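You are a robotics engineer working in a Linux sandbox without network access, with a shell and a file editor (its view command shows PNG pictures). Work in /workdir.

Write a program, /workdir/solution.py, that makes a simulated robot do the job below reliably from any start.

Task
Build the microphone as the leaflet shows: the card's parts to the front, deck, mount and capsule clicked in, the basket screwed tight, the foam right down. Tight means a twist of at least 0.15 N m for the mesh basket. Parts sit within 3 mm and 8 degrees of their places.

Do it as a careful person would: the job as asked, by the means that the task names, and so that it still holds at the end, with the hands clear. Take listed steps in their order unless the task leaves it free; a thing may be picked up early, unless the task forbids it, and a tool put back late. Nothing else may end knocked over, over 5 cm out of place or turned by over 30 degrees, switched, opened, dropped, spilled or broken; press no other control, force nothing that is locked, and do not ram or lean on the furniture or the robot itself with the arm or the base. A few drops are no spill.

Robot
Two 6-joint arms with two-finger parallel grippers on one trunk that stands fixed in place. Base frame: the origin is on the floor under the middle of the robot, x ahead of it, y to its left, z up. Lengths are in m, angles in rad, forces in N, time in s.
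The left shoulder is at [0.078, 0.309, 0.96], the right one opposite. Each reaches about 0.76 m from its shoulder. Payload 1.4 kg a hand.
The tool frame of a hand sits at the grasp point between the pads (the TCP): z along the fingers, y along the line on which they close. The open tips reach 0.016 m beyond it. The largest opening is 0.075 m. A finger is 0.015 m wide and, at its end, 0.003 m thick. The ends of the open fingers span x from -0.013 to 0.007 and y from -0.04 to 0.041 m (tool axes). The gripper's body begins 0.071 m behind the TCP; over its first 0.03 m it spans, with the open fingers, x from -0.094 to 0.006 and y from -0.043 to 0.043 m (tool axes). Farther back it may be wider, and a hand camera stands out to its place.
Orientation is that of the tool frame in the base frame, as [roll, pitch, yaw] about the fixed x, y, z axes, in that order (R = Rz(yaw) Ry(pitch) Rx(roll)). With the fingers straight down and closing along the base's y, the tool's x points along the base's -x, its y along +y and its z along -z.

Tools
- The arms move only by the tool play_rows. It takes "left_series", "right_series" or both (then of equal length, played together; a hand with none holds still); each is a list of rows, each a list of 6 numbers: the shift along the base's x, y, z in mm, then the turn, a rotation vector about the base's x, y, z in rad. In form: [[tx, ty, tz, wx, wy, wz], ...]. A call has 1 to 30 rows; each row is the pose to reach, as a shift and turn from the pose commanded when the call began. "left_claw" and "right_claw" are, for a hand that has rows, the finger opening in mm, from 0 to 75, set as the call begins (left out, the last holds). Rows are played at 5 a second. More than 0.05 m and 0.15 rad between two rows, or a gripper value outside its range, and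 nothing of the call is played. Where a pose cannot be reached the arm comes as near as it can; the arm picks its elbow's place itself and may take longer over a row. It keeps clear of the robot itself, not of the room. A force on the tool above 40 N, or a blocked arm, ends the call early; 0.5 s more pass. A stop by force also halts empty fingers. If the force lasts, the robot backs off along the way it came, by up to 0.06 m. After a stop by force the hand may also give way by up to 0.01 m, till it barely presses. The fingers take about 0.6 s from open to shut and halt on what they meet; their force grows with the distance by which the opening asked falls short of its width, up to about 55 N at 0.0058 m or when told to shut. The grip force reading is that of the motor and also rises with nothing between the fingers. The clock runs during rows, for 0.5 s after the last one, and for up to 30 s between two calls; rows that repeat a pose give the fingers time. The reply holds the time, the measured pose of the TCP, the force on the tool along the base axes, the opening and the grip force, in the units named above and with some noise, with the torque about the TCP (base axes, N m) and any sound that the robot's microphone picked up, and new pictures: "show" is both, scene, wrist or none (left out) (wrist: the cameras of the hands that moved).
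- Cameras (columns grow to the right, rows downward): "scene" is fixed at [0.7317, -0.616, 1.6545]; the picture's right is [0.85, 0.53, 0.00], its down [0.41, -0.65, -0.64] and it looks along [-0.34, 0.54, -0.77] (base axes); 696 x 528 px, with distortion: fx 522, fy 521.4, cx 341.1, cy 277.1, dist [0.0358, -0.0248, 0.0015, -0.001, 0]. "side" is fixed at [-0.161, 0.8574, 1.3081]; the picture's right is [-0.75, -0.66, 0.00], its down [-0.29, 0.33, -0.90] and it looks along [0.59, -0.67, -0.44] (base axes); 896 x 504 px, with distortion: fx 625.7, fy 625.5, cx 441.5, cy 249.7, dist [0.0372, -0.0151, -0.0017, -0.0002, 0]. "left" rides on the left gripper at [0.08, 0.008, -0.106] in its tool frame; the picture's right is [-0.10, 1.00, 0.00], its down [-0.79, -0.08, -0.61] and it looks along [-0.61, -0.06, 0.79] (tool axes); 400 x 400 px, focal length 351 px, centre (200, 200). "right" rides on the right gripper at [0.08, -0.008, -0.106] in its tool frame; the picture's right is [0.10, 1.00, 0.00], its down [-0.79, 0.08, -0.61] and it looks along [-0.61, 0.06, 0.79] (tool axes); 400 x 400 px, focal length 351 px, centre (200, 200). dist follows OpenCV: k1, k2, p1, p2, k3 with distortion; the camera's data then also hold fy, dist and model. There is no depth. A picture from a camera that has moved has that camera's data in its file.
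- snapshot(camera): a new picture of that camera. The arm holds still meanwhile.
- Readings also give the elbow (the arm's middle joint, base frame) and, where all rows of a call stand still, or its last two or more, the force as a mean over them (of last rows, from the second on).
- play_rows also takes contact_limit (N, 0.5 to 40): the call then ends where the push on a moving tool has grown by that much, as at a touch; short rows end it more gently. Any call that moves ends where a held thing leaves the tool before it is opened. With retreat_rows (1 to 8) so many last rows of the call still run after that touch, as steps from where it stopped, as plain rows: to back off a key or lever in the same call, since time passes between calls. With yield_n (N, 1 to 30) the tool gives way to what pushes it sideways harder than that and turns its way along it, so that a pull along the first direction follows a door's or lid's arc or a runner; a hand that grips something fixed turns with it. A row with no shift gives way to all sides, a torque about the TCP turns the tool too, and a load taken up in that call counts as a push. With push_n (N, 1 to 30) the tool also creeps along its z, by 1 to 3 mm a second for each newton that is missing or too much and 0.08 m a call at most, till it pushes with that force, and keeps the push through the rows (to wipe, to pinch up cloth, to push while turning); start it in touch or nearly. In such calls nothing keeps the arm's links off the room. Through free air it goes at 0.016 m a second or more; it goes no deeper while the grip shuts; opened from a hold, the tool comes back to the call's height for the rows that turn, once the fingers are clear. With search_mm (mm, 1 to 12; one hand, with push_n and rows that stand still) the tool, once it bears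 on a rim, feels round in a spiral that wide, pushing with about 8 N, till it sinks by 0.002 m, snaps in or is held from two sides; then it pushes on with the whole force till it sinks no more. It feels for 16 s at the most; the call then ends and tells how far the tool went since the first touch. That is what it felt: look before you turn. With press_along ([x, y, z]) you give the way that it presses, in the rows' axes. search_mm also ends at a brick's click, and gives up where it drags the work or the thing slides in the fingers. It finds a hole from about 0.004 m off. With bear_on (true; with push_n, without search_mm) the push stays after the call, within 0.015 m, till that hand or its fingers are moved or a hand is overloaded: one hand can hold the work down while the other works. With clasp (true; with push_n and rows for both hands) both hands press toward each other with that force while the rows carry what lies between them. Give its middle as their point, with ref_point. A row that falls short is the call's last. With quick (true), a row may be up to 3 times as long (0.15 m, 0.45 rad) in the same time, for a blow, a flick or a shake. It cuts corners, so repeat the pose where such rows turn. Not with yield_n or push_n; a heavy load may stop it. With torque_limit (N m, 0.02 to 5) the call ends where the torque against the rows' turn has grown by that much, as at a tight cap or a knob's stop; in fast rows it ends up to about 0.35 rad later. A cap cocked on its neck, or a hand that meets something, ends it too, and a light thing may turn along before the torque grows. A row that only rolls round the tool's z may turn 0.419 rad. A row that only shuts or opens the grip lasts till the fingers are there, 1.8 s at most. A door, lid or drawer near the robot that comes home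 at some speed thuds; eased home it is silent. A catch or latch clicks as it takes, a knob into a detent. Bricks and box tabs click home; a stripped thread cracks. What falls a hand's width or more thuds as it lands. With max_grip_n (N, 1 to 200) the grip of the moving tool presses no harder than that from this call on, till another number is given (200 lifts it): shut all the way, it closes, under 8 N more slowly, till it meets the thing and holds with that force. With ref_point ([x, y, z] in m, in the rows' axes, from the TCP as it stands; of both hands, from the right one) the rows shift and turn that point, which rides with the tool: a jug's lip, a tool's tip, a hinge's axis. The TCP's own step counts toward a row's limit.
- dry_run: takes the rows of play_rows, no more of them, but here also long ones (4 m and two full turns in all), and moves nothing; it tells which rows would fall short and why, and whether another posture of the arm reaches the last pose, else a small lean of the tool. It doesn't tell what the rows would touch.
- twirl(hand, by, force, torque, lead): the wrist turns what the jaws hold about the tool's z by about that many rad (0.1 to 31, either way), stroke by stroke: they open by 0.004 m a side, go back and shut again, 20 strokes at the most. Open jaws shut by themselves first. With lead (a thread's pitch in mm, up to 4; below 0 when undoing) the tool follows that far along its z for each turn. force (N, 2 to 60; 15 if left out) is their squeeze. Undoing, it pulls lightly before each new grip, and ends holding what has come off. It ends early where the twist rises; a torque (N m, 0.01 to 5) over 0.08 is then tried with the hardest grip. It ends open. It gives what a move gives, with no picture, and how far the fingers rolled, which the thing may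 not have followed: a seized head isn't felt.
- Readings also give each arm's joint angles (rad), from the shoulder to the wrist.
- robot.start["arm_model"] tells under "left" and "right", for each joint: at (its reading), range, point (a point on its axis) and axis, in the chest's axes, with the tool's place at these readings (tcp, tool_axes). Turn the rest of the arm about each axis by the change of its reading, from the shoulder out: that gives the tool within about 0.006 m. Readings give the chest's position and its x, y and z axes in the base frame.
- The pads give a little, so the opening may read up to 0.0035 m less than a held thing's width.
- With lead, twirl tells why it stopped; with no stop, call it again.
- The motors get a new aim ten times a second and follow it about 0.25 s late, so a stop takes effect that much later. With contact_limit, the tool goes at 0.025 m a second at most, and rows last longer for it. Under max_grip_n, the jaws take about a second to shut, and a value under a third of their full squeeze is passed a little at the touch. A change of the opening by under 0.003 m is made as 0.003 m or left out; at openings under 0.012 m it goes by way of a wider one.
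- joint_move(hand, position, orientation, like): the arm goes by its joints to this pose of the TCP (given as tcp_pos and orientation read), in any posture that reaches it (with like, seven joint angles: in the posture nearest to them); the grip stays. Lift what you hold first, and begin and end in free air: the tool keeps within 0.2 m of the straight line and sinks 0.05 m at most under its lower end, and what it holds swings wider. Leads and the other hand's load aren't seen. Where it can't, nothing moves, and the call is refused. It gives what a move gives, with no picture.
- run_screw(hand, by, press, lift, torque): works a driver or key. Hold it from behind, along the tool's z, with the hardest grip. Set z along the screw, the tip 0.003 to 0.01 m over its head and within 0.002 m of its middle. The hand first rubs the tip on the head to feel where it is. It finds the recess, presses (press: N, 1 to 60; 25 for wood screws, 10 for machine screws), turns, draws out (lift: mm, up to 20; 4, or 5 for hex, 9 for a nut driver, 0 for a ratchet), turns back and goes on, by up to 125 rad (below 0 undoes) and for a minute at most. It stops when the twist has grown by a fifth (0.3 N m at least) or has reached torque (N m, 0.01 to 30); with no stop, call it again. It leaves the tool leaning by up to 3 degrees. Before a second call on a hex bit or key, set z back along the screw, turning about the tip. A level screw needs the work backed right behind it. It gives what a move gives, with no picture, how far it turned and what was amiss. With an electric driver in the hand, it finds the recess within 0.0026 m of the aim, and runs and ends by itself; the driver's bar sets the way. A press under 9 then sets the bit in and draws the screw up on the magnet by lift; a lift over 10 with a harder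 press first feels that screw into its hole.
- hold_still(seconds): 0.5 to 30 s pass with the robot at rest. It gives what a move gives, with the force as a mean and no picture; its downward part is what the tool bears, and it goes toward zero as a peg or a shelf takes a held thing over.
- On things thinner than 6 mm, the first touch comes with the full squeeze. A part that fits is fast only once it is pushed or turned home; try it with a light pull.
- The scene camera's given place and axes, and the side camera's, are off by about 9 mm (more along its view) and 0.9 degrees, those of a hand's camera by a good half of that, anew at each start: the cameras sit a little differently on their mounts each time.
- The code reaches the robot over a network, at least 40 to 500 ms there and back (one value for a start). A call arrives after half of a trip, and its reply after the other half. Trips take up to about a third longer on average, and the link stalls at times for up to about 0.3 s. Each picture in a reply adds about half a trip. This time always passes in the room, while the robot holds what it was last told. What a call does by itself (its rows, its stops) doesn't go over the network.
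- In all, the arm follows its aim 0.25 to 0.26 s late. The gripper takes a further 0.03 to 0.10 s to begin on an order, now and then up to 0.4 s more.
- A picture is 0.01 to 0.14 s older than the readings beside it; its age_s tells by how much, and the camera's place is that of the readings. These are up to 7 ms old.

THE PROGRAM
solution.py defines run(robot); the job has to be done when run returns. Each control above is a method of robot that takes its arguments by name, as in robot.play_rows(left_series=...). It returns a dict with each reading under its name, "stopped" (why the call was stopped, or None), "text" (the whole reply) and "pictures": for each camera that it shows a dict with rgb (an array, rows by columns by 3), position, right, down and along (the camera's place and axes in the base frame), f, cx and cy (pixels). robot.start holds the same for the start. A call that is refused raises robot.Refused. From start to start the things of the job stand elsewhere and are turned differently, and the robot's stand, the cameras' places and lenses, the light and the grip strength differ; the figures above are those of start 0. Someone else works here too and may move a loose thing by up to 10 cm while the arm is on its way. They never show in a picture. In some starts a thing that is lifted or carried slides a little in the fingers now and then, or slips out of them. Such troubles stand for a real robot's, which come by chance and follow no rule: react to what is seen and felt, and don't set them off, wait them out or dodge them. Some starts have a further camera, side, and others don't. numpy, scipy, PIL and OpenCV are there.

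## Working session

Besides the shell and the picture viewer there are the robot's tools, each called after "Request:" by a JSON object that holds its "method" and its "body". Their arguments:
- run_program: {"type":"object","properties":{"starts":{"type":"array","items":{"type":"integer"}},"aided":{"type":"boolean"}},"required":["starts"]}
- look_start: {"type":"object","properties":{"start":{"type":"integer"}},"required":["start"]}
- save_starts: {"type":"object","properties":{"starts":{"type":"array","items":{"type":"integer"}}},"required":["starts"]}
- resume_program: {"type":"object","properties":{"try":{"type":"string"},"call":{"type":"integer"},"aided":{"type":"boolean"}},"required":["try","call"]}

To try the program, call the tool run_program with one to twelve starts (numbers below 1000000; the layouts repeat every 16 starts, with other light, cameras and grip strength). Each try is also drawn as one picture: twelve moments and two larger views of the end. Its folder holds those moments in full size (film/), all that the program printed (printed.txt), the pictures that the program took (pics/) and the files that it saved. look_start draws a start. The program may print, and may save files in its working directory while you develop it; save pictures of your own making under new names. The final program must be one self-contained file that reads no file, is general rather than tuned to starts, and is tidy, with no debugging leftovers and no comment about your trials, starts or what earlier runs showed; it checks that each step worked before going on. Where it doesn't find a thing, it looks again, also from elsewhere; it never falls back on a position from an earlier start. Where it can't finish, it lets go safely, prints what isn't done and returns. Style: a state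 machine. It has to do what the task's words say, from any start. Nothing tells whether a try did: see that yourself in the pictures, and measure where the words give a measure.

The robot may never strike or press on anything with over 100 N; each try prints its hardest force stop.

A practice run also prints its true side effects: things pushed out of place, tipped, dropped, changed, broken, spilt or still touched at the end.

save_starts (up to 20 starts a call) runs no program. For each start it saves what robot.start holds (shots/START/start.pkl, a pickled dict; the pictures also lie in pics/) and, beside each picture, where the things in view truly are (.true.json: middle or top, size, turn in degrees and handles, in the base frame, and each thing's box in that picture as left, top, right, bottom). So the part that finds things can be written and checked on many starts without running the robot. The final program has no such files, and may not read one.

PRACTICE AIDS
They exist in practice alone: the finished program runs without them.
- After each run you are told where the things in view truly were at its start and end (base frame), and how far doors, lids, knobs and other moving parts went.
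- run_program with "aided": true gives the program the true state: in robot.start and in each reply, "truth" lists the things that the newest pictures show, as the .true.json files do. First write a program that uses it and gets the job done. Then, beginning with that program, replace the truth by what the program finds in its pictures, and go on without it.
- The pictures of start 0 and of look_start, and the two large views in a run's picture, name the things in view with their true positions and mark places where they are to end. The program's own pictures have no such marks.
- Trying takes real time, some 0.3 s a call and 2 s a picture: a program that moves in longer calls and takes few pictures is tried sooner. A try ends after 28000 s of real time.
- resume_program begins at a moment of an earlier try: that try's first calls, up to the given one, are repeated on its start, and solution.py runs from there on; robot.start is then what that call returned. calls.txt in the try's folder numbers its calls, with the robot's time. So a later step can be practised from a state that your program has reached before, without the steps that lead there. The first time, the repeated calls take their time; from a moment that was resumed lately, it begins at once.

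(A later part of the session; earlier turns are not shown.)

```bash
cd /workdir && cat src/ma_hands.py
```

```text
# ----------------------------------------------------------------------------- handling

SOFT_GRIP = 0.0035
GOOD_MATCH, SURE_MATCH = 0.5, 0.8
PARKED = {hand: frame((0.24, 0.38 * np.sign(SHOULDER[hand][1]), 1.0), tool_axes(0, 0.1)) for hand in HANDS}


class Lost(Trouble):
    """A part is not where it was thought to be."""

    def __init__(self, part):
        super().__init__(f"the {part.name} is not where it was expected")
        self.part = part


class Hands:
    """Moves the arms about, and picks parts up and puts them down."""

    def __init__(self, bench):
        self.bench, self.rig = bench, bench.rig

    def go(self, arm, q, clear_way=True):
        """Move by a free route; the other arm makes way if it has to."""
        route = self.bench.space(arm).route(arm.joints(), q)
        if route is None and clear_way:
            self.park(self.rig.other(arm))
            route = self.bench.space(arm).route(arm.joints(), q)
        if route is None:
            raise Trouble("there is no free route")
        self.rig.follow(arm, sampled(route, 0.03 if arm.held else 0.04))
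        self.check_grip(arm)

    def reach(self, arm, pose):
        self.go(arm, arm.joints_for(pose))

    def park(self, arm):
        q = arm.solve(PARKED[arm.hand])[0]
        if travel(arm.joints(), q) > 0.03:
            self.go(arm, q, clear_way=False)
        if not arm.held and arm.opening < WIDE_OPEN - 0.005:
            self.rig.grip(arm, WIDE_OPEN)

    def get_ready(self, arm, opening=WIDE_OPEN):
        """Give an empty hand the bench to itself, and set its fingers where there is room to."""
        self.park(self.rig.other(arm))
        if Space(arm, self.bench.blocks(), opening=min(opening, WIDE_OPEN)).clearance(arm.joints()[None])[0] < 0.003:
            self.park(arm)
        if abs(arm.opening - opening) > 0.003:
            self.rig.grip(arm, opening)

    def withdraw(self, arm, distance=0.04):
        """Draw the open fingers away from what lies between them."""
        pose = arm.pose()
        ways = unit([Z - pose[:3, 2], Z - 3 * pose[:3, 2], -pose[:3, 2], Z, Z - X, 0.3 * Z - X])
        for goal in shifted(pose, np.vstack([ways, ways / 2]) * distance):
            if arm.solve(goal)[1] > -0.01:
                self.rig.glide(arm, goal, 0.007)
                return

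    def watch(self, arm, point, poses, across):
        """Bring the other hand's camera to see a point from aside and across a direction, clear of this arm at these poses."""
        watcher = self.rig.other(arm)
        q, sight = camera_poses(watcher, point, (0.17, 0.42), (200, 150), 10000)
        eyes = (watcher.pose(q) @ watcher.camera_seat())[:, :3, 3]
        bodies = [self.bench.body(arm, arm.solve(pose)[0]) for pose in poses]
        other = tuple(np.concatenate(part) for part in zip(*bodies))
        far = norm(eyes - point)
        cost = (8 * far + 30 * np.maximum(far - 0.3, 0) + 2.5 * (unit(sight[:, :2]) @ unit(across[:2])) ** 2
                + 4 * (sight[:, 2] + 0.42) ** 2 + 0.5 * travel(watcher.joints(), q))
        space = Space(watcher, self.bench.blocks(), other)
        for rows in np.array_split(np.argsort(cost), 1 + len(q) // 200):
            gaps = space.clearance(q[rows])
            if np.any(gaps > 0.028):
                self.go(watcher, q[rows[np.where(gaps > 0.028, cost[rows] - 15 * gaps, np.inf).argmin()]], clear_way=False)
                return watcher
        raise Trouble("the other hand finds no place to look from")

    @staticmethod
    def is_gripping(arm):
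        return arm.opening > 0.4 * min(arm.width, 0.012)

    def check_grip(self, arm):
        """Make sure that the fingers have not closed on nothing."""
        if arm.held and not self.is_gripping(arm):
            raise Trouble(f"the {arm.held.name} slipped out")

    def opening_for(self, arm, part, tool, width):
        """The widest opening for the fingers that the things round a part allow."""
        q = arm.solve(backed_off(tool, np.array([[0], [0.015]])))[0]
        spares = np.array([LOOKING_OPENING, 0.014, 0.01, SPARE_OPENING])
        gaps = np.array([Space(arm, self.bench.blocks([part]), opening=min(width + spare, WIDE_OPEN)).clearance(q).min()
                         for spare in spares])
        return width + spares[np.argmax(gaps >= np.minimum(0.3 * spares, gaps[-1] - 0.0003))]

    def sight(self, arm, part, stages=FROM_AFAR):
        """Measure the pose of a part that lies before the hand, also after it has shifted or rolled a little."""
        bench, expected = self.bench, part.pose
        if part.is_guided():
            quality = bench.examine([arm], [part, *bench.beneath(part)], {part: SEATING}, stages)[part].quality
        elif (quality := bench.examine([arm], [part], {part: AT_REST}, stages)[part].quality) < SURE_MATCH and part is not bench.foot:
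            x, y, yaw = grid(np.linspace(-0.024, 0.024, 13), np.linspace(-0.024, 0.024, 13), np.linspace(-0.3, 0.3, 5))
            trials = nudged(expected @ frame(part.shape.centre), np.c_[x, y, 0 * x, 0 * x, 0 * x, yaw]) @ frame(-part.shape.centre)
            quality = bench.examine([arm], [part], {part: AT_REST}, stages, trials)[part].quality
        if quality < GOOD_MATCH:
            raise Lost(part)

    def approach(self, arm, part, tool):
        """Bring the open fingers round a part, getting into line before they come near it. Returns whether they are there."""
        stops, step = np.array([0.036, 0.026, 0.016, 0]), 0.01
        narrow = Space(arm, [], opening=max(arm.opening - 0.016, 0))
        near = narrow.gap(arm.solve(backed_off(tool, stops[1:3, None]))[0], [block.moved(part.pose) for block in part.hull]) < 0
        for stop in stops[np.argmax([*near, True]):]:
            self.rig.glide(arm, backed_off(tool, stop + 0.001 + 0.001 * bool(stop)), step)
            if self.rig.settle(arm, backed_off(tool, stop), Z * 0.01, 0.001 if stop else 0.0008) > (0.006 if stop else 0.004):
                return False
            step = 0.004
        return True

    def take(self, part, move):
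        """Grip a part with the hold chosen for a move."""
        arm = move.arm
        self.get_ready(arm, move.width + LOOKING_OPENING)
        part.pose = part.pose @ inverse(move.turn)
        self.reach(arm, backed_off(part.pose @ move.hold, STANDOFF))
        expected = part.middle()
        self.sight(arm, part)
        if norm(part.middle() - expected) > 0.012:
            raise Lost(part)
        tool = part.pose @ move.hold
        opening = self.opening_for(arm, part, tool, move.width)
        self.rig.grip(arm, opening)
        there = self.approach(arm, part, tool)
        grip = inverse(arm.pose()) @ part.pose
        if there:
            self.rig.grip(arm, 0 if part.squeeze else move.width - SOFT_GRIP, part.squeeze or 200)
        if not there or part.squeeze and abs(arm.opening - move.width + 0.0009) > min(0.004, 0.4 * move.width):
            self.rig.grip(arm, opening)
            self.withdraw(arm)
            raise Lost(part) if there else Trouble(f"the fingers do not get round the {part.name}")
        arm.held, arm.width = part, arm.opening
        arm.grip = shifted(grip, -Y * transform(grip, move.hold[:3, 3])[1])

    def lift(self, arm, height=LIFT):
        arm.burden = 1.1 * arm.held.weight
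        self.rig.glide(arm, shifted(arm.pose(), Z * height), 0.006, free=False)
        arm.burden = arm.held.weight
        self.check_grip(arm)

    def find_in_hand(self, arm, arms=None):
        """Measure how the part sits in the hand, also after it has slid. Returns whether it shows there."""
        part, arms, grip = arm.held, arms or [arm], arm.grip
        if self.bench.examine(arms, [part])[part].quality > 0.65:
            return True
        x, z, turn = grid(np.linspace(-0.016, 0.016, 9), np.linspace(-0.016, 0.016, 9), np.linspace(-0.6, 0.6, 9))
        slides = frame(Z * 0.01) @ frame(np.c_[x, 0 * x, z], about(Y, turn)) @ frame(-Z * 0.01)
        shows = self.bench.examine(arms, [part], trials=arm.pose() @ slides @ grip)[part].quality > 0.4
        arm.grip = arm.grip if shows else grip
        return shows

    def let_go(self, arm, play=RELEASE_OPENING):
        part = arm.held
        self.rig.relax(arm)
        part.pose = arm.pose() @ arm.grip
        self.rig.grip(arm, arm.opening + play + 0.001)
        arm.held = None
        self.withdraw(arm)

    def put(self, arm, pose):
        """Set the held part down."""
        part = arm.held
        self.reach(arm, shifted(pose @ inverse(arm.grip), Z * 0.025))
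        if part is not self.bench.foot:
            self.find_in_hand(arm)
        tool = pose @ inverse(arm.grip)
        self.rig.glide(arm, shifted(tool, Z * 0.008), 0.005)
        self.rig.settle(arm, shifted(tool, Z * 0.006), arm.grip[:3, 3], 0.002, 3)
        self.rig.glide(arm, shifted(tool, -Z * 0.003), 0.002, free=False)
        self.leave(arm, pose)

    def slide(self, arm, pose):
        """Slide the gripped part over the mat. The arm bears its weight meanwhile, but not at the end of the call."""
        start, t = arm.pose(), np.linspace(-0.3, 1.4, 15)
        tools = nudged(start, difference(pose @ inverse(arm.grip), start) * np.clip(t, 0, 1)[:, None])
        borne = np.interp(t, [-0.45, 0, 1, 1.4], [0, 1, 1, 0]) * arm.held.weight
        try:
            self.rig.follow(arm, arm.joints_for(tools), pushing(-borne, tools[:, :3, :3] @ arm.grip[:3, 3]))
        finally:
            self.leave(arm, pose)

    def leave(self, arm, pose):
        """Let go of a part that has been brought to a pose on the mat, and see where it has come to rest."""
        part = arm.held
        self.let_go(arm)
        part.pose = nudged(pose, difference(part.pose, pose) * [1, 1, 0, 0, 0, 1])
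        self.sight(arm, part, (25, *FROM_AFAR))

    def lay_down(self, arm):
        """Get rid of the held part at a near place on the mat."""
        move = Chooser(self.bench, arm.held).putting_down()
        if move is None:
            raise Trouble(f"there is no place to put the {arm.held.name}")
        self.put(arm, move.goal)

    def come_clear(self, arm):
        """After a trouble: see what the hand still holds, and raise it from whatever it is near."""
        if not arm.burden:
            self.rig.relax(arm)
        part, shows = arm.held, True
        if part:
            shows = self.is_gripping(arm) and (part is self.bench.foot or self.find_in_hand(arm))
            part.pose = arm.pose() @ arm.grip
            if not self.is_gripping(arm) or not (shows or part.squeeze):
                arm.held, arm.burden = None, 0.0
                self.bench.lose(part)
        if arm.held and part.is_guided():
            if part.rise() < part.engaged + 0.002:
                self.let_go(arm)
            else:
                self.lift(arm, part.mouths[0] + HOVER - part.rise())
        space = self.bench.space(arm, self.bench.lost)
        exits = [q for q in space.exits(arm.joints()) if space.is_free(arm.joints(), q, 0.01)]
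        if exits and arm.pose()[2, 3] < MAT + 0.13:
            self.rig.follow(arm, sampled([arm.joints(), max(exits, key=lambda q: arm.pose(q)[2, 3])], 0.015))
        if arm.held and not shows:
            self.lay_down(arm)
```

```bash
cd /workdir && cat src/m7_find.py
```

```text
# ----------------------------------------------------------------------------- finding things

COLOUR_LOW, COLOUR_STEP = np.array([-1.5, -1.9, -2.7, 0]), np.array([0.1, 0.1, 0.3, 0.06])
COLOUR_BINS = (34, 32, 14, 7)
COARSE_PIXELS = np.stack(np.meshgrid(np.arange(0, 400, 2), np.arange(0, LOWEST_ROW, 2)), -1)
SIGHT_LINES = unit(np.array([v for v in itertools.product(range(-2, 3), repeat=3) if np.abs(v).max() == 2]))
DEVICE_TOP = 0.836
AT_REST = np.array([0.004, 0.004, 0.0004, 0.004, 0.004, 0.08])
IN_NEST = np.array([0.001, 0.001, 0.0005, 0.02, 0.02, 0.03])
LEANING = np.array([0.003, 0.003, 0.002, 0.08, 0.08, 0.08])


@functools.cache
def surface(shape, count=400):
    """Evenly spread points on a shape with their normals and materials, the sight lines open to them, and its area."""
    triangles, normals = (np.vstack([getattr(solid, name) for solid in shape.solids]) for name in ("triangles", "facing"))
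    materials = np.concatenate([np.full(len(solid.facing), solid.material) for solid in shape.solids])
    areas = np.cumsum(norm(np.cross(triangles[:, 1] - triangles[:, 0], triangles[:, 2] - triangles[:, 0])) / 2)
    which, a, b = Halton(3, seed=0).random(3 * count).T
    which = np.searchsorted(areas, which * areas[-1])
    points = np.einsum("kn,nkj->nj", [1 - np.sqrt(a), np.sqrt(a) * b, np.sqrt(a) * (1 - b)], triangles[which])
    bare = ~np.any([solid.contains(points + normals[which] * 1e-5) for solid in shape.solids], 0)
    points, which = points[bare][:count], which[bare][:count]
    eyes = shape.centre + SIGHT_LINES * 10 * shape.radius
    open_ = [(cast(points - eye, [(shape, frame(-eye))])[0] > 0.999) | (((eye - points) * normals[which]).sum(1) < 0)
             for eye in eyes]
    return np.float32(points), np.float32(normals[which]), materials[which], np.array(open_), areas[-1] * bare.mean()


def colour_density(colours, material):
    """How likely these colours are on a material, which a sheen may make paler and lighter."""
    plain, spread = np.float32(COLOURS[MATERIALS[material]])
    sheen = plain * np.float32([0.55, 0.55, 1, 1]) + np.float32([0, 0, 0.4, 0])
    return sum(0.036 * share / spread.prod() * (1 + (((colours - middle) / spread) ** 2).sum(-1) / 5) ** -4.5
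               for share, middle in ((0.8, plain), (0.2, sheen)))


class Evidence:
    """How much likelier some views get when a shape is added to the things that are already placed."""

    def __init__(self, views, things):
        self.views = views
        self.eyes = np.array([view.camera.pose() for view in views])
        colours = np.array([view.colours[:LOWEST_ROW] for view in views])
        cells = np.clip(((colours - COLOUR_LOW) / COLOUR_STEP).astype(int), 0, np.array(COLOUR_BINS) - 1)
        cells = np.ravel_multi_index(np.moveaxis(cells, -1, 0), COLOUR_BINS)
        counts = np.bincount(cells.ravel(), minlength=np.prod(COLOUR_BINS)).reshape(COLOUR_BINS) / cells.size
        self.colours = colours
        self.common = np.float32(gaussian_filter(counts, 0.6).ravel() / COLOUR_STEP.prod() + 0.003)[cells]
        self.depth, self.usual = np.full(cells.shape, np.inf, np.float32), self.common.copy()
        self._odds = {}
        for k, view in enumerate(views):
            self._paint(k, [*things, *view.fingers])

    def _paint(self, k, things):
        view = self.views[k]
        depth, _, material, _ = cast(view.rays(COARSE_PIXELS.reshape(-1, 2)), scene_in(view, things))
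        depth, material = (a.reshape(COARSE_PIXELS.shape[:2]).repeat(2, 0).repeat(2, 1) for a in (depth, material))
        front = depth < self.depth[k]
        self.depth[k][front], self.usual[k][front] = depth[front], self.common[k][front]
        for kind in set(np.unique(material[front])) - {0}:
            where = front & (material == kind)
            self.usual[k][where] = (self.common[k][where] + colour_density(self.colours[k][where], kind)) / 2

    def add(self, thing):
        for k in range(len(self.views)):
            self._paint(k, [thing])
        self._odds = {}

    def odds(self, shape):
        """For each view and each of the shape's materials, the log odds of every pixel; and those materials."""
        if shape not in self._odds:
            kinds = np.unique([solid.material for solid in shape.solids])
            ratios = [colour_density(self.colours, kind) / self.usual for kind in kinds if kind]
            ratios = [np.max(ratios, 0).clip(min=1)] * (0 in kinds) + ratios
            self._odds = {shape: (np.log(np.clip(np.stack(ratios, 1), 0.1, 12)), kinds)}
        return self._odds[shape]

    def guess(self, shape, poses, count, leniency=0):
        """The log odds of a shape in many poses, reckoned from so many points of its surface; each pixel gains the leniency."""
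        points, normals, materials, open_, area = surface(shape)
        points, normals, count = points[:count], normals[:count], min(count, len(points))
        odds, kinds = self.odds(shape)
        layer = np.searchsorted(kinds, materials[:count]) * odds[0, 0].size
        total = np.zeros(len(poses))
        for k, view in enumerate(self.views):
            local = np.float32(inverse(self.eyes[k]) @ poses)
            middle = transform(local, shape.centre)
            rows = np.nonzero((np.abs(middle[:, :2]).max(1) < 0.57 * middle[:, 2] + shape.radius) & (middle[:, 2] > 0.03))[0]
            local = local[rows]
            eye = inverse(local)[:, :3, 3]
            x, y, z = np.moveaxis(local[:, :3, :3] @ points.T + local[:, :3, 3:], 1, 0)
            z = np.maximum(z, 0.02)
            u, v = (np.rint(a / z * np.float32(view.focal) + np.float32(c)).astype(np.int32) for a, c in zip((x, y), view.centre))
            shown = (u >= 0) & (u < 400) & (v >= 0) & (v < LOWEST_ROW)
            pixel = (v * 400 + u) * shown
            shown &= open_[((eye - shape.centre) @ SIGHT_LINES.T).argmax(1), :count] & (z < self.depth[k].take(pixel) + 0.004)
            size = np.maximum(np.float32(eye) @ normals.T - (points * normals).sum(1), 0) / (z * z * z)
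            total[rows] += ((odds[k].take(pixel + layer) + leniency) * size * shown).sum(1) * view.focal ** 2 * area / count
        return total

    def weigh(self, shape, pose):
        """The log odds of a shape in one pose, and the number of pixels that it shows with, for each view."""
        odds, kinds = self.odds(shape)
        result = np.zeros((len(self.views), 2))
        for k, view in enumerate(self.views):
            local = inverse(self.eyes[k]) @ pose
            corners = view.project(transform(local, shape.corners))
            low, high = (np.clip(c, 0, (400, LOWEST_ROW)).astype(int) for c in (corners.min(0), corners.max(0) + 1))
            step = 1 + int(np.sqrt((high - low).prod()) / 70)
            u, v = grid(*(np.arange(a, b, step) for a, b in zip(low, high)))
            depth, _, material, _ = cast(view.rays(np.c_[u, v]), [(shape, local)])
            shown = depth < self.depth[k, v, u] + 0.004
            result[k] = np.array([odds[k, np.searchsorted(kinds, material[shown]), v[shown], u[shown]].sum(), shown.sum()]) * step ** 2
        return result.T

    def darkness(self, mark, poses):
        """How much the pictures speak for a dark mark in each of these poses, in pixels."""
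        total = np.zeros(len(poses))
        for k, view in enumerate(self.views):
            local = transform(inverse(self.eyes[k]) @ poses, mark.points)
            pixels, middle = view.project(local), local.mean(1)
            shown = (view.shows(pixels) & (local[..., 2] < read_pixels(self.depth[k].clip(max=9), pixels) + 0.004)).all(1)
            facing = np.maximum(-((poses[:, :3, 2] @ self.eyes[k][:3, :3]) * middle).sum(1), 0)
            contrast = read_pixels(np.ascontiguousarray(view.colours[..., 2]), pixels) @ mark.weights
            total += shown * mark.area * facing * view.focal ** 2 / middle[:, 2] ** 3 * (contrast / mark.contrast - 0.5)
        return total

    def climb(self, shape, poses, spread, rounds, count, constrain=lambda poses: poses):
        """Improve each pose by ever smaller random nudges. Returns them, best first."""
        random = np.random.default_rng(0)
        for scale in np.geomspace(1, 0.2, rounds):
            nudges = random.normal(size=(12, len(poses), 6)) * spread * scale
            nudges[0] = 0
            trials = constrain(nudged(poses @ frame(shape.centre), nudges) @ frame(-shape.centre))
            scores = self.guess(shape, trials.reshape(-1, 4, 4), count).reshape(len(nudges), -1)
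            poses = trials[scores.argmax(0), np.arange(len(poses))]
        return poses[np.argsort(-scores.max(0))]


def distinct(poses, turns, pivot, apart, angle, count):
    """The first few poses that differ from each other by a shift of the pivot or by a turn."""
    chosen = []
    while len(poses) and len(chosen) < count:
        chosen.append(poses[0])
        alike = np.einsum("nij,tij->nt", poses[:, :3, :3], (poses[0] @ turns)[:, :3, :3]).max(1) >= 1 + 2 * np.cos(angle) - 1e-9
        poses = poses[~alike | (norm(transform(poses, pivot) - transform(poses[0], pivot)) > apart)]
    return np.array(chosen)


def attitudes(part, rests):
    """The different poses at the origin that these rests of a part come to, turned all round."""
    poses = np.vstack([turned(Z, ALL_ROUND) @ rest for rest in rests])
    return distinct(poses, part.turns, ORIGIN, 0.1, 0.3, len(poses))


class Sighting(NamedTuple):
    """A pose with its log odds, its size in pixels and the share of its edges that the pictures have."""
    pose: np.ndarray
    odds: float
    size: float
    agreement: float

    def is_sure(self):
        return self.agreement > 0.58 and self.odds > 0.1 * self.size > 15

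    def merit(self):
        return (max(self.odds, 0) + 0.3 * self.size) * self.agreement ** 1.5


class Finder:
    """Finds where a part lies on the bench, from some views."""

    def __init__(self, views, things, shelves):
        self.views, self.things, self.shelves = views, list(things), shelves
        self.evidence = Evidence(views, things)

    def ground(self, points):
        """The height of what lies under these points."""
        height = np.full(points.shape[:-1], TABLE)
        for shelf in self.shelves:
            over = shelf.distance(points * [1, 1, 0] + Z * shelf.pose[2, 3]) < 0
            height[over] = np.maximum(height[over], shelf.top())
        return height

    def grounded(self, shape, poses):
        points = transform(poses, shape.outer)
        return shifted(poses, Z * (self.ground(points) - points[..., 2]).max(-1)[..., None])

    def overlap(self, shape, poses):
        """The share of a shape that would lie inside the things already placed, in each pose."""
        points = transform(poses, (surface(shape)[0][:12] + shape.centre) / 2)
        inside = np.zeros(points.shape[:-1], bool)
        for thing in self.things:
            local = transform(inverse(thing.pose()), points)
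            near = norm(local - thing.shape.centre) < thing.shape.radius
            inside[near] |= np.any([solid.contains(local[near]) for solid in thing.shape.solids], 0)
        return inside.mean(-1)

    def candidates(self, part, low, high):
        """Likely poses of a part whose middle lies between two corners on the ground."""
        shape, evidence = part.shape, self.evidence
        step = np.clip(shape.radius / 3.5, 0.006, 0.02)
        x, y = grid(*(np.arange(a, b + step, step) for a, b in zip(low, high)))
        places = np.c_[x, y, 0 * x]
        places = frame(places + Z * self.ground(places)[:, None])
        ways = attitudes(part, [*part.rests, *part.leans])
        poses = places[:, None] @ ways[np.random.default_rng(0).integers(len(ways), size=(len(x), 2))]
        poses = poses.reshape(-1, 4, 4)
        poses = poses[np.argsort(-evidence.guess(shape, poses, 16, 0.7))[:1500]]
        poses = poses[np.lexsort([-evidence.guess(shape, poses, 64, 0.7), self.overlap(shape, poses) > 0.25])]
        peaks = transform(distinct(poses, part.turns, shape.centre, shape.radius, np.pi, 3), shape.centre)
        poses = (frame(peaks * [1, 1, 0])[:, None] @ ways).reshape(-1, 4, 4)
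        ground = functools.partial(self.grounded, shape)
        poses = evidence.climb(shape, poses, [step, step, 0, 0, 0, 0.25], 6, 100, ground)
        poses = poses[np.argsort(self.overlap(shape, poses) > 0.25, kind="stable")]
        level = distinct(poses, part.turns, shape.centre, 0.008, 0.6, 4)
        middle = frame(transform(level[0], shape.centre))
        level = np.vstack([level, middle @ turned(Z, [np.pi]) @ inverse(middle) @ level[0]])
        level = evidence.climb(shape, level, [0.003, 0.003, 0, 0, 0, 0.12], 8, 400, ground)
        leaning = evidence.climb(shape, np.vstack([level, level]), [0.004, 0.004, 0, 0.25, 0.25, 0.2], 14, 300, ground)
        return level, distinct(leaning, part.turns, shape.centre, 0.008, 0.4, 3)

    def refine(self, shape, pose, spread, stages=(7, 4, 2.5)):
        """The sighting that fits the edges best, near a pose."""
        shown = self.evidence.weigh(shape, pose)[1]
        thing = loose(pose, shape, spread, pivot=shape.centre)
        sights = [(self.views[k], [thing], [*self.things, *self.views[k].fingers]) for k in np.argsort(-shown)[:5] if shown[k]]
        fit = Fit(sights, thing.unknowns, stages)
        odds, size = self.evidence.weigh(shape, thing.pose()).sum(1)
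        return Sighting(rigid(thing.pose()), odds, size, fit.agreement(thing)[0])

    def find(self, part, low, high, nests=()):
        """The best sighting of a part between two corners on the ground, or in one of its nests."""
        level, leaning = self.candidates(part, low, high)
        options = [self.refine(part.shape, pose, AT_REST) for pose in level]
        options += [self.refine(part.shape, pose, IN_NEST) for pose in (self.likeliest(part, nests) if len(nests) else ())]
        best = max(options, key=Sighting.merit)
        tilted = [self.refine(part.shape, pose, LEANING) for pose in leaning]
        tilted = [s for s in tilted if abs((self.grounded(part.shape, s.pose) - s.pose)[2, 3]) < 0.004]
        tilted = max(tilted, key=Sighting.merit, default=best)
        askew = np.abs(tilted.pose[2, :3] - best.pose[2, :3]).max() > 0.07
        best = tilted if askew and tilted.merit() > 1.04 * best.merit() else best
        if part.mark:
            return best._replace(pose=self.by_mark(part, best.pose))
        if part.ends and part.ends.evidence(self.views, self.things, best.pose) < -CLEAR_ENDS:
            pose = self.grounded(part.shape, best.pose @ part.ends.flip)
            return self.refine(part.shape, pose, LEANING if askew else AT_REST, (14, 7, 4, 2.5))
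        return best

    def by_mark(self, part, pose):
        """Of the poses that look alike but for the part's mark, the one with the mark where the pictures have it."""
        poses = pose @ part.mark.turns
        return poses[self.evidence.darkness(part.mark, poses).argmax()]

    def likeliest(self, part, poses):
        """A few different ones of these poses that suit the colours in the pictures best."""
        poses = poses[np.argsort(-self.evidence.guess(part.shape, poses, 200))]
        return distinct(poses, part.turns, part.shape.centre, 0.003, 0.12, 5)

    def find_leaflet(self, board):
        """The best sighting of the leaflet, which stands beside the board."""
        def best_near(poses):
            return max((self.refine(LEAFLET, pose, [0.02, 0.02, 0, 0, 0, 0.04], (20, 14, 9, 5, 2.5)) for pose in poses),
                       key=lambda sighting: sighting.agreement ** 6 * sighting.size)

        x, y, side = grid((-0.03, 0.015, 0.06), np.arange(0.47, 0.72, 0.025), (-1, 1))
        rough = best_near(board @ frame(np.c_[x, side * y, 0 * x + TABLE - MAT])).pose
        x, yaw = grid((-0.02, 0, 0.02), (-0.06, 0, 0.06))
        return best_near(rough @ frame(X * x[:, None], about(Z, yaw)))

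    def devices(self, board):
        """Blocks that cover whatever stands behind the board, from where the bare table ends."""
        xs, ys = np.arange(0.114, 0.22, 0.003), np.arange(-0.47, 0.48, 0.02)
        y, x = grid(ys, xs)
        points = transform(board, np.c_[x, y, 0 * x + TABLE - MAT])
        bare, seen = np.zeros((2, len(x)))
        for view, eye, depth in zip(self.views, self.evidence.eyes, self.evidence.depth):
            local = transform(inverse(eye), points)
            pixels = view.project(local)[:, None]
            shown = view.shows(pixels)[:, 0] & (local[:, 2] > 0) & (read_pixels(depth.clip(max=9), pixels)[:, 0] > local[:, 2])
            weight = shown * (eye[0, 3] < points[:, 0]) / local[:, 2] ** 2
            bare += weight * view.likeness(np.full(len(x), MATERIALS.index("table")), pixels)[:, 0]
            seen += weight
        taken = ((bare + 1) / (seen + 2) < 0.35).reshape(len(ys), len(xs))
        taken = taken & np.c_[taken[:, 2:], np.ones((len(ys), 2), bool)]
        taken[:, -1] = True
        known = (seen.reshape(taken.shape) > 0).mean(1) > 0.5
        blocks = []
        for low, high in itertools.pairwise((-1, -0.3, -0.15, 0, 0.15, 0.3, 1)):
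            near = known & (ys > low - 0.08) & (ys < high + 0.08)
            front = np.percentile(xs[taken.argmax(1)][near], 25) if near.sum() > 2 else xs[0]
            blocks.append(box_between((front - 0.007, low - 0.01, -0.05), (0.6, high + 0.01, DEVICE_TOP - MAT), board))
        return blocks

    def accept(self, shape, pose):
        self.things.append(fixed(pose, shape))
        self.evidence.add(self.things[-1])
```

```bash
cd /workdir && cat src/mc_fitter.py && cat src/md_job.py
```

```text
# ----------------------------------------------------------------------------- fitting parts

CLICK_FORCES = np.array([18, 21, 24, 28, 32])


class Fitter:
    """Puts parts into the microphone with one hand, while the other hand's camera watches."""

    def __init__(self, hands):
        self.hands, self.bench, self.rig = hands, hands.bench, hands.rig

    @staticmethod
    def height(arm):
        """How far the held part is above its home."""
        return (inverse(arm.held.home()) @ arm.pose() @ arm.grip)[2, 3]

    @staticmethod
    def tool_for(arm, rise):
        """The tool's pose that has the held part so far above its home."""
        return arm.held.home() @ frame(Z * rise) @ inverse(arm.grip)

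    @staticmethod
    def pitched(arm, q, rise):
        """Joint angles from which the held part is higher by the shoulder's pitch alone."""
        return q + np.multiply.outer(rise / jacobian(q, arm.grip[:3, 3])[2, 1], np.eye(6)[1])

    def look(self, arm, stages=FROM_NEAR):
        """Measure the held part against the microphone with both cameras."""
        self.hands.check_grip(arm)
        arms, part, stack = [arm, self.rig.other(arm)], arm.held, self.bench.beneath(arm.held)
        grip = arm.grip
        seen = self.bench.examine(arms, [part, *stack], stages=stages)
        if np.average([seen[p].quality for p in stack], weights=[seen[p].points + 1 for p in stack]) < GOOD_MATCH:
            raise Lost(self.bench.foot)
        if seen[part].quality < 0.6:
            if not self.hands.find_in_hand(arm, arms):
                raise Trouble(f"the {part.name} does not show in the hand")
            self.bench.examine(arms, [part, *stack], stages=FROM_NEAR)
        slide = difference(arm.grip, grip)
        if norm(slide[:3]) > 0.008 or norm(slide[3:]) > 0.15:
            raise Trouble(f"the {part.name} has slid in the fingers")

    def hover(self, arm, low):
        """Bring the held part over the microphone, and the other hand to watch it go down so low."""
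        part = arm.held
        hover, lowest = self.tool_for(arm, part.mouths[0] + HOVER), self.tool_for(arm, low)
        self.hands.reach(arm, hover)
        mouth = transform(part.home(), Z * part.mouths[0])
        self.hands.watch(arm, mouth, [hover, lowest, backed_off(lowest, 0.04), shifted(lowest, -Z * 0.04)],
                         mouth - transform(hover, arm.camera_seat()[:3, 3]))
        self.look(arm, FROM_AFAR)

    def align(self, arm, mouth):
        """Bring the held part to where the shoulder's pitch alone takes it into a mouth at that height."""
        def above(rise):
            return arm.pose(self.pitched(arm, arm.joints_for(self.tool_for(arm, mouth)), rise))

        self.rig.glide(arm, above(0.005), 0.004)
        for _ in range(4):
            self.rig.settle(arm, above(0.004), arm.grip[:3, 3], 0.0004, upright=0.25)
            self.look(arm)
            miss = difference(above(self.height(arm) - mouth) @ arm.grip, arm.pose() @ arm.grip)
            if norm(miss[:2]) < 0.0007 and norm(miss[3:]) < 0.035:
                return
        if norm(miss[:2]) > 0.003 or norm(miss[3:]) > 0.1:
            raise Trouble(f"the {arm.held.name} does not come into line")

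    def sink(self, arm, rise):
        """Lower the held part to a height without moving it aside."""
        drop = rise - self.height(arm)
        steps = np.linspace(0, drop, 3 + int(abs(drop) / 0.002))[1:]
        self.rig.follow(arm, self.pitched(arm, arm.joints(), steps), free=False)

    def enter(self, arm, mouth):
        """Try to get the held part into a mouth at that height."""
        for _ in range(4):
            self.align(arm, mouth)
            self.sink(arm, mouth - 0.006)
            for force in (0, 3, 6):
                if force:
                    self.press(arm, force)
                if self.height(arm) < mouth - 0.0022 - 0.0001 * force:
                    return True
            self.rig.relax(arm)
            self.sink(arm, mouth + 0.004)
        return False

    def lower(self, arm, rise):
        """Slide the held part down its guides to a height, or until it stops."""
        while (left := self.height(arm) - rise) > 0.002:
            self.rig.glide(arm, self.tool_for(arm, rise + max(left - 0.012, 0)), 0.004, free=False)
            if self.height(arm) - rise > left - 0.001:
                return

    def square(self, arm):
        """Turn the held part in its guides till it faces like its home."""
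        pose = arm.pose() @ arm.grip
        yaw = heading((inverse(pose) @ arm.held.home())[:2, 0])
        if abs(yaw) > 0.045:
            self.rig.glide(arm, pose @ turned(Z, yaw) @ inverse(arm.grip), 0.002, free=False)

    def press(self, arm, force):
        """Push the held part straight down for a moment."""
        forces = force * np.array([0.3, 0.55, 0.75, 0.9, 1, 1, 1, 0.7, 0.35, 0])
        self.rig.follow(arm, [arm.joints()] * len(forces), pushing(forces, arm.pose()[:3, :3] @ arm.grip[:3, 3]))

    def click(self, arm, part, topmost):
        """Grip a part and push it ever harder, till all the clips up to the topmost part have caught."""
        for force in CLICK_FORCES[CLICK_FORCES >= part.click]:
            if self.bench.open_clips(topmost) > 0:
                self.rig.grip(arm, 0, max(part.squeeze, 2 * force))
                self.press(arm, force)

    def push_home(self, arm):
        """Push the held part to its seat."""
        part = arm.held
        if part.click:
            self.square(arm)
            self.lower(arm, 0.002)
            self.press(arm, 6)
            self.click(arm, part, part)
        else:
            self.lower(arm, part.engaged)
            self.press(arm, 3)

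    def insert(self, arm, through):
        """Bring the held part into its guides, and with through right down to its seat. Ends with it let go."""
        part = arm.held
        low = 0.0 if through else part.engaged
        self.hover(arm, low)
        if not self.enter(arm, part.mouths[0]):
            raise Trouble(f"the {part.name} does not go in")
        for mouth in part.mouths[1:]:
            self.lower(arm, mouth + 0.006)
            if mouth < part.engaged:
                self.align(arm, mouth)
                self.sink(arm, part.engaged)
            elif not self.enter(arm, mouth):
                self.sink(arm, mouth - 0.002)
        if through and part.click:
            self.push_home(arm)
        else:
            self.lower(arm, part.engaged)
            if part.click:
                self.press(arm, 3)
        self.hands.let_go(arm)

    def measure(self, part, arm):
        """See how far down its guides a part has gone."""
        seen = self.bench.examine([arm], [part, *self.bench.beneath(part)], {part: SEATING}, FROM_AFAR, part.way_home())
        if seen[part].quality < GOOD_MATCH or not part.is_guided():
            raise Lost(part)
        part.pose = part.likest(part.pose, part.home())

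    def tamp(self, part):
        """Press a part down by its top, with the fingertips."""
        arm, tool = Chooser(self.bench, part).tamping()
        self.hands.get_ready(arm, TAMPING_OPENING)
        self.hands.reach(arm, shifted(tool, Z * 0.03))
        self.rig.glide(arm, shifted(tool, Z * 0.004))
        self.rig.settle(arm, shifted(tool, Z * 0.003), Z * FINGER_TIP, 0.001)
        force = 2
        while force < 11 and (drop := tool[2, 3] - arm.pose()[2, 3]) < part.rise() + 0.003:
            push = pushing(force, tool[:3, :3] @ [TIP_HALF, 0, FINGER_TIP])
            self.rig.follow(arm, [arm.joints_for(shifted(tool, -Z * (drop + 0.002)))], push)
            force += 2 * (tool[2, 3] - arm.pose()[2, 3] < drop + 0.002)
        self.rig.relax(arm)
        self.rig.glide(arm, shifted(tool, Z * 0.02))


# ----------------------------------------------------------------------------- screwing the basket down

FREE_TWIST, RISING_TWIST, TIGHT_TWIST, STOP_TWIST = 0.008, 0.01, 0.02, 0.035
FREE_TURN, TIGHT_TURN, LONGEST_TURN, MOST_STROKES = 17.8, 0.5, 32, 45


class Manner(NamedTuple):
    """How the basket is turned: by steps of so many rad, up to so many in one grip, with what squeeze and push."""
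    step: float
    steps: int
    squeeze: float
    push: float


BRISK, CAREFUL = Manner(2 * STROKE_STEP, 12, 14, 8), Manner(0.04, 22, 25, 10)


class Screwer:
    """Turns the basket stroke by stroke. The soft joints fall short of a turn by about 0.1 rad for each N m of twist."""

    def __init__(self, fitter, basket):
        self.fitter, self.hands, self.bench, self.rig = fitter, fitter.hands, fitter.bench, fitter.rig
        self.basket, self.width = basket, basket.holds.widths[0]
        self.turned, self.turned_hard, self.shortfalls = 0.0, 0.0, [FREE_TWIST] * 3

    def excess(self):
        """How much more the last step fell short than one on the free thread."""
        return self.shortfalls[-1] - min(np.median(self.shortfalls), 2 * FREE_TWIST)

    def manner(self):
        return CAREFUL if self.turned > FREE_TURN or self.excess() > RISING_TWIST else BRISK

    def twist(self, arm, start, first, last, push):
        """Turn the hand slowly clockwise round the basket's axis, between two angles from a pose."""
        def turn(angles):
            return frame(axis) @ turned(Z, -angles) @ frame(-axis) @ start

        axis = self.basket.pose[:3, 3]
        rows = 3 + int(np.abs(arm.joints_for(turn(last)) - arm.joints())[:5].max() / 0.025)
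        tools = turn(np.linspace(first, last, rows + 1)[1:])
        self.rig.follow(arm, arm.joints_for(tools), pushing(push, axis - tools[:, :3, 3]))

    def stroke(self, arm, length):
        """Grip the basket, turn it by up to so much and let go. Returns whether it has become tight.

        On the free thread the light grip goes on from wherever the basket has drawn it. The firm grip near the seat
        keeps to the pose in which it closed, lest it lever the deck out of its clip.
        A deck that jumps out turns along; it is turned back, and mostly catches again as the fingers open.
        """
        manner, clips, tight = self.manner(), self.rig.clips(), False
        self.rig.grip(arm, 0, manner.squeeze)
        if abs(arm.opening - self.width) > 0.005:
            raise Trouble("the fingers missed the basket")
        start, aim, behind = arm.pose(), 0.0, 0.0
        for _ in range(min(int(length / manner.step + 0.01), manner.steps)):
            before = arm.pose()
            self.twist(arm, start, aim, aim + manner.step, manner.push)
            went = difference(before, arm.pose())[5]
            if self.rig.clips() < clips:
                self.twist(arm, arm.pose(), 0, manner.step / 2 - went - FREE_TWIST, manner.push)
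                break
            self.turned, behind = self.turned + went, behind + manner.step - went
            self.shortfalls.append(behind)
            if manner is CAREFUL:
                self.turned_hard += went * (self.excess() >= TIGHT_TWIST)
                tight = self.excess() >= STOP_TWIST or self.turned_hard >= TIGHT_TURN
            start, aim = (start, aim + manner.step) if manner is CAREFUL else (arm.pose(), behind)
            if tight or manner is not self.manner():
                break
        self.rig.relax(arm)
        self.rig.grip(arm, self.width + STROKE_OPENING, rows=3)
        return tight

    def refasten(self, arm, tool):
        """Press the deck back into its clip by its ring, with the fingertips, so that the palm stays off the basket."""
        deck, tilt = self.basket.base, np.clip(lean(tool), 0.38, 0.48)
        low = shifted(hold_poses(heading(tool[:2, 2]), tilt, -0.004, 0.01 + TIP_HALF * np.sin(tilt)), deck.pose[:3, 3])
        self.rig.glide(arm, low, 0.005)
        self.rig.settle(arm, low, Z * 0.01, 0.0007)
        arm.grip = inverse(arm.pose()) @ deck.pose
        self.fitter.click(arm, deck, self.basket)
        self.rig.relax(arm)
        self.rig.grip(arm, self.width + STROKE_OPENING, rows=3)
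        self.rig.glide(arm, tool, 0.005)
        if self.bench.open_clips(self.basket) > 0:
            raise Trouble("the deck does not go back into its clip")

    def swing(self, arm, tools, goal):
        """Move the open hand along a stroke to the pose with that number."""
        path = arm.joints_for(tools)
        here = travel(arm.joints(), path).argmin()
        self.rig.follow(arm, path[np.linspace(here, goal, abs(here - goal) + 1).round().astype(int)])

    def tighten(self):
        """Screw the basket down until the twist shows it to be tight."""
        basket = self.basket
        arm, holds = Chooser(self.bench, basket).screwing_stroke()
        if arm is None:
            raise Trouble("no hand can turn the basket")
        middle, tight = len(holds) // 2, False
        self.hands.get_ready(arm, self.width + LOOKING_OPENING)
        self.hands.reach(arm, backed_off(shifted(holds[middle], basket.pose[:3, 3]), STANDOFF))
        self.fitter.measure(basket, arm)
        tools = shifted(holds, basket.pose[:3, 3])
        self.rig.glide(arm, tools[middle])
        for _ in range(MOST_STROKES):
            if self.bench.open_clips(basket) > 0:
                self.swing(arm, tools, middle)
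                self.refasten(arm, tools[middle])
            if tight or self.turned > LONGEST_TURN:
                break
            self.swing(arm, tools, 0)
            self.rig.settle(arm, tools[0], tolerance=0.0007, tries=3)
            tight = self.stroke(arm, (len(tools) - 1) * STROKE_STEP)
        self.swing(arm, tools, middle)
        self.hands.withdraw(arm, STANDOFF)
        if not tight:
            self.turned = 0.0
            raise Trouble("the basket does not get tight")


# ----------------------------------------------------------------------------- the job

MOST_TROUBLES, MOST_MOVES, MOST_MISSES, MOST_PUSHES, MOST_DARING = 12, 16, 2, 4, 2
MOST_SITES, MOST_FOOT_MOVES = 3, 7
SEATED = 0.0022


class State(enum.Enum):
    SURVEY = "survey"
    LOCATE = "locate"
    CHOOSE = "choose"
    PLACE_FOOT = "place_foot"
    TAKE = "take"
    SLIDE = "slide"
    SET_DOWN = "set_down"
    INSERT = "insert"
    CHECK = "check"
    PUSH_HOME = "push_home"
    TIGHTEN = "tighten"
    NEXT_PART = "next_part"
    RECOVER = "recover"
    FINISH = "finish"
    GIVE_UP = "give_up"


class Job:
    """The state machine. Each state is a method that does one step, checks it and returns the next state."""

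    def __init__(self, robot):
        self.robot, self.rig = robot, Rig(robot)
        self.bench = Bench(self.rig)
        self.hands = Hands(self.bench)
        self.scout, self.fitter = Scout(self.hands), Fitter(self.hands)
        self.screwer = Screwer(self.fitter, next(part for part in self.bench.parts if part.shape is BASKET))
        self.to_do = list(self.bench.parts)
        self.site = self.move = self.aim = None
        self.sites, self.counts = 0, collections.Counter()

    @property
    def part(self):
        return self.to_do[0]

    def run(self, state=State.SURVEY):
        while state:
            try:
                state = getattr(self, state.value)()
            except (Trouble, self.robot.Refused) as trouble:
                print(f"{state.value}: {trouble}")
                state = self.after(state, trouble)
        print(self.outcome())

    def outcome(self):
        if self.to_do:
            return "Not done: " + ", ".join(part.name for part in self.to_do) + "."
        if self.bench.open_clips(self.bench.parts[-1]) > 0:
            return "Not done: all parts are on, but a clip has come open."
        return "The microphone is built."

    def after(self, state, trouble):
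        """The state that deals with a trouble."""
        if isinstance(trouble, Lost):
            self.bench.lose(trouble.part)
        elif state in (State.TAKE, State.SLIDE, State.SET_DOWN, State.INSERT):
            self.bench.failures.append((self.move.arm.hand, self.aim))
            self.counts["misses"] += 1
            if state is State.TAKE and not self.move.arm.held:
                self.bench.lose(self.part)
        self.counts["troubles"] += 1
        if state in (State.FINISH, State.GIVE_UP):
            return state if self.counts["troubles"] < MOST_TROUBLES + 3 else None
        return State.RECOVER if self.counts["troubles"] <= MOST_TROUBLES else State.GIVE_UP

    def survey(self):
        for arm in self.rig.arms.values():
            self.rig.synchronise(arm)
        self.bench.lost = self.scout.survey()
        return State.LOCATE

    def locate(self):
        for part in list(self.bench.lost):
            self.scout.locate(part)
            self.bench.lost.remove(part)
        return State.CHOOSE

    def choosers(self):
        """Ever more daring choosers of the part's next move."""
        return (Chooser(self.bench, self.part, daring) for daring in range(MOST_DARING + 1))

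    def choose(self):
        part, bench = self.part, self.bench
        held = bench.holder(part)
        if part is bench.foot:
            return State.PLACE_FOOT
        if not held and part.is_guided():
            return State.CHECK
        bench.built = bench.beneath(part)
        if not held and part.shape is CARD and facing_for(part) * heading(self.site[:2, 0]) < 0 and self.sites < MOST_SITES:
            self.to_do.insert(0, bench.foot)
            self.site, self.counts["moves"] = None, 0
            return State.PLACE_FOOT
        if not held and part.ends and abs(part.pose[2, 2]) < 0.7:
            self.scout.tell_ends(part)
        self.counts["moves"] += 1
        onward = self.counts["moves"] <= MOST_MOVES and not (held and self.counts["misses"] >= MOST_MISSES)
        for chooser in self.choosers():
            self.move = onward and chooser.next_move() or held and chooser.putting_down()
            if self.move:
                return State.TAKE
        if not held:
            bench.lose(part)
        raise Trouble(f"no hand has a way to move the {part.name}")

    def place_foot(self):
        foot, bench = self.part, self.bench
        held = bench.holder(foot)
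        if self.site is None:
            self.site, self.sites = Chooser(bench, foot).building_site(), self.sites + 1
        self.counts["moves"] += 1
        onward = self.counts["moves"] <= MOST_FOOT_MOVES
        for chooser in self.choosers() if held else (Chooser(bench, foot), Chooser(bench, foot, sliding=True)):
            self.move = onward and chooser.toward(self.site) or held and chooser.putting_down()
            if self.move:
                return State.TAKE
        if held:
            raise Trouble("there is no place to put the foot")
        return State.NEXT_PART

    def take(self):
        arm = self.move.arm
        self.aim = self.part.pose @ inverse(self.move.turn) @ self.move.hold
        if arm.held:
            arm.grip = arm.grip @ inverse(self.move.turn)
        else:
            self.hands.take(self.part, self.move)
            self.counts["misses"] = 0
            if self.move.sliding:
                return State.SLIDE
            self.hands.lift(arm)
        return State.INSERT if self.move.goal is None else State.SET_DOWN

    def slide(self):
        self.hands.slide(self.move.arm, self.move.goal)
        return State.CHOOSE

    def set_down(self):
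        self.aim = self.move.goal @ self.move.hold
        self.hands.put(self.move.arm, self.move.goal)
        return State.CHOOSE

    def insert(self):
        self.aim = self.part.home() @ self.move.hold
        self.fitter.insert(self.move.arm, self.move.through)
        return State.CHECK

    def check(self):
        part = self.part
        self.fitter.measure(part, self.scout.face(part))
        if part not in self.bench.built:
            self.bench.built.append(part)
        clipped = self.bench.open_clips(part) <= 0
        if part.shape is BASKET and not (self.counts["tight"] and clipped):
            return State.TIGHTEN if part.rise() < part.engaged + SEATED else State.PUSH_HOME
        return State.NEXT_PART if part.rise() < SEATED and (clipped or not part.click) else State.PUSH_HOME

    def push_home(self):
        part = self.part
        self.counts["pushes"] += 1
        if self.counts["pushes"] > MOST_PUSHES:
            return State.GIVE_UP
        move = Chooser(self.bench, part).straight_home(part.turns[:1]) if part.squeeze else None
        if move:
            self.hands.take(part, move)
            self.fitter.push_home(move.arm)
            self.hands.let_go(move.arm)
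        else:
            self.fitter.tamp(part)
        return State.CHECK

    def tighten(self):
        self.screwer.tighten()
        self.counts["tight"] = 1
        return State.CHECK

    def next_part(self):
        self.to_do.pop(0)
        self.counts.clear()
        self.bench.failures.clear()
        return State.CHOOSE if self.to_do else State.FINISH

    def recover(self):
        for arm in self.rig.arms.values():
            self.hands.come_clear(arm)
        return State.SURVEY if self.bench.foot.pose is None else State.LOCATE

    def finish(self):
        for arm in self.rig.arms.values():
            self.hands.park(arm)

    def give_up(self):
        for arm in self.rig.arms.values():
            self.hands.come_clear(arm)
            if arm.held:
                self.hands.lay_down(arm)
        return State.FINISH


def run(robot):
    Job(robot).run()
```

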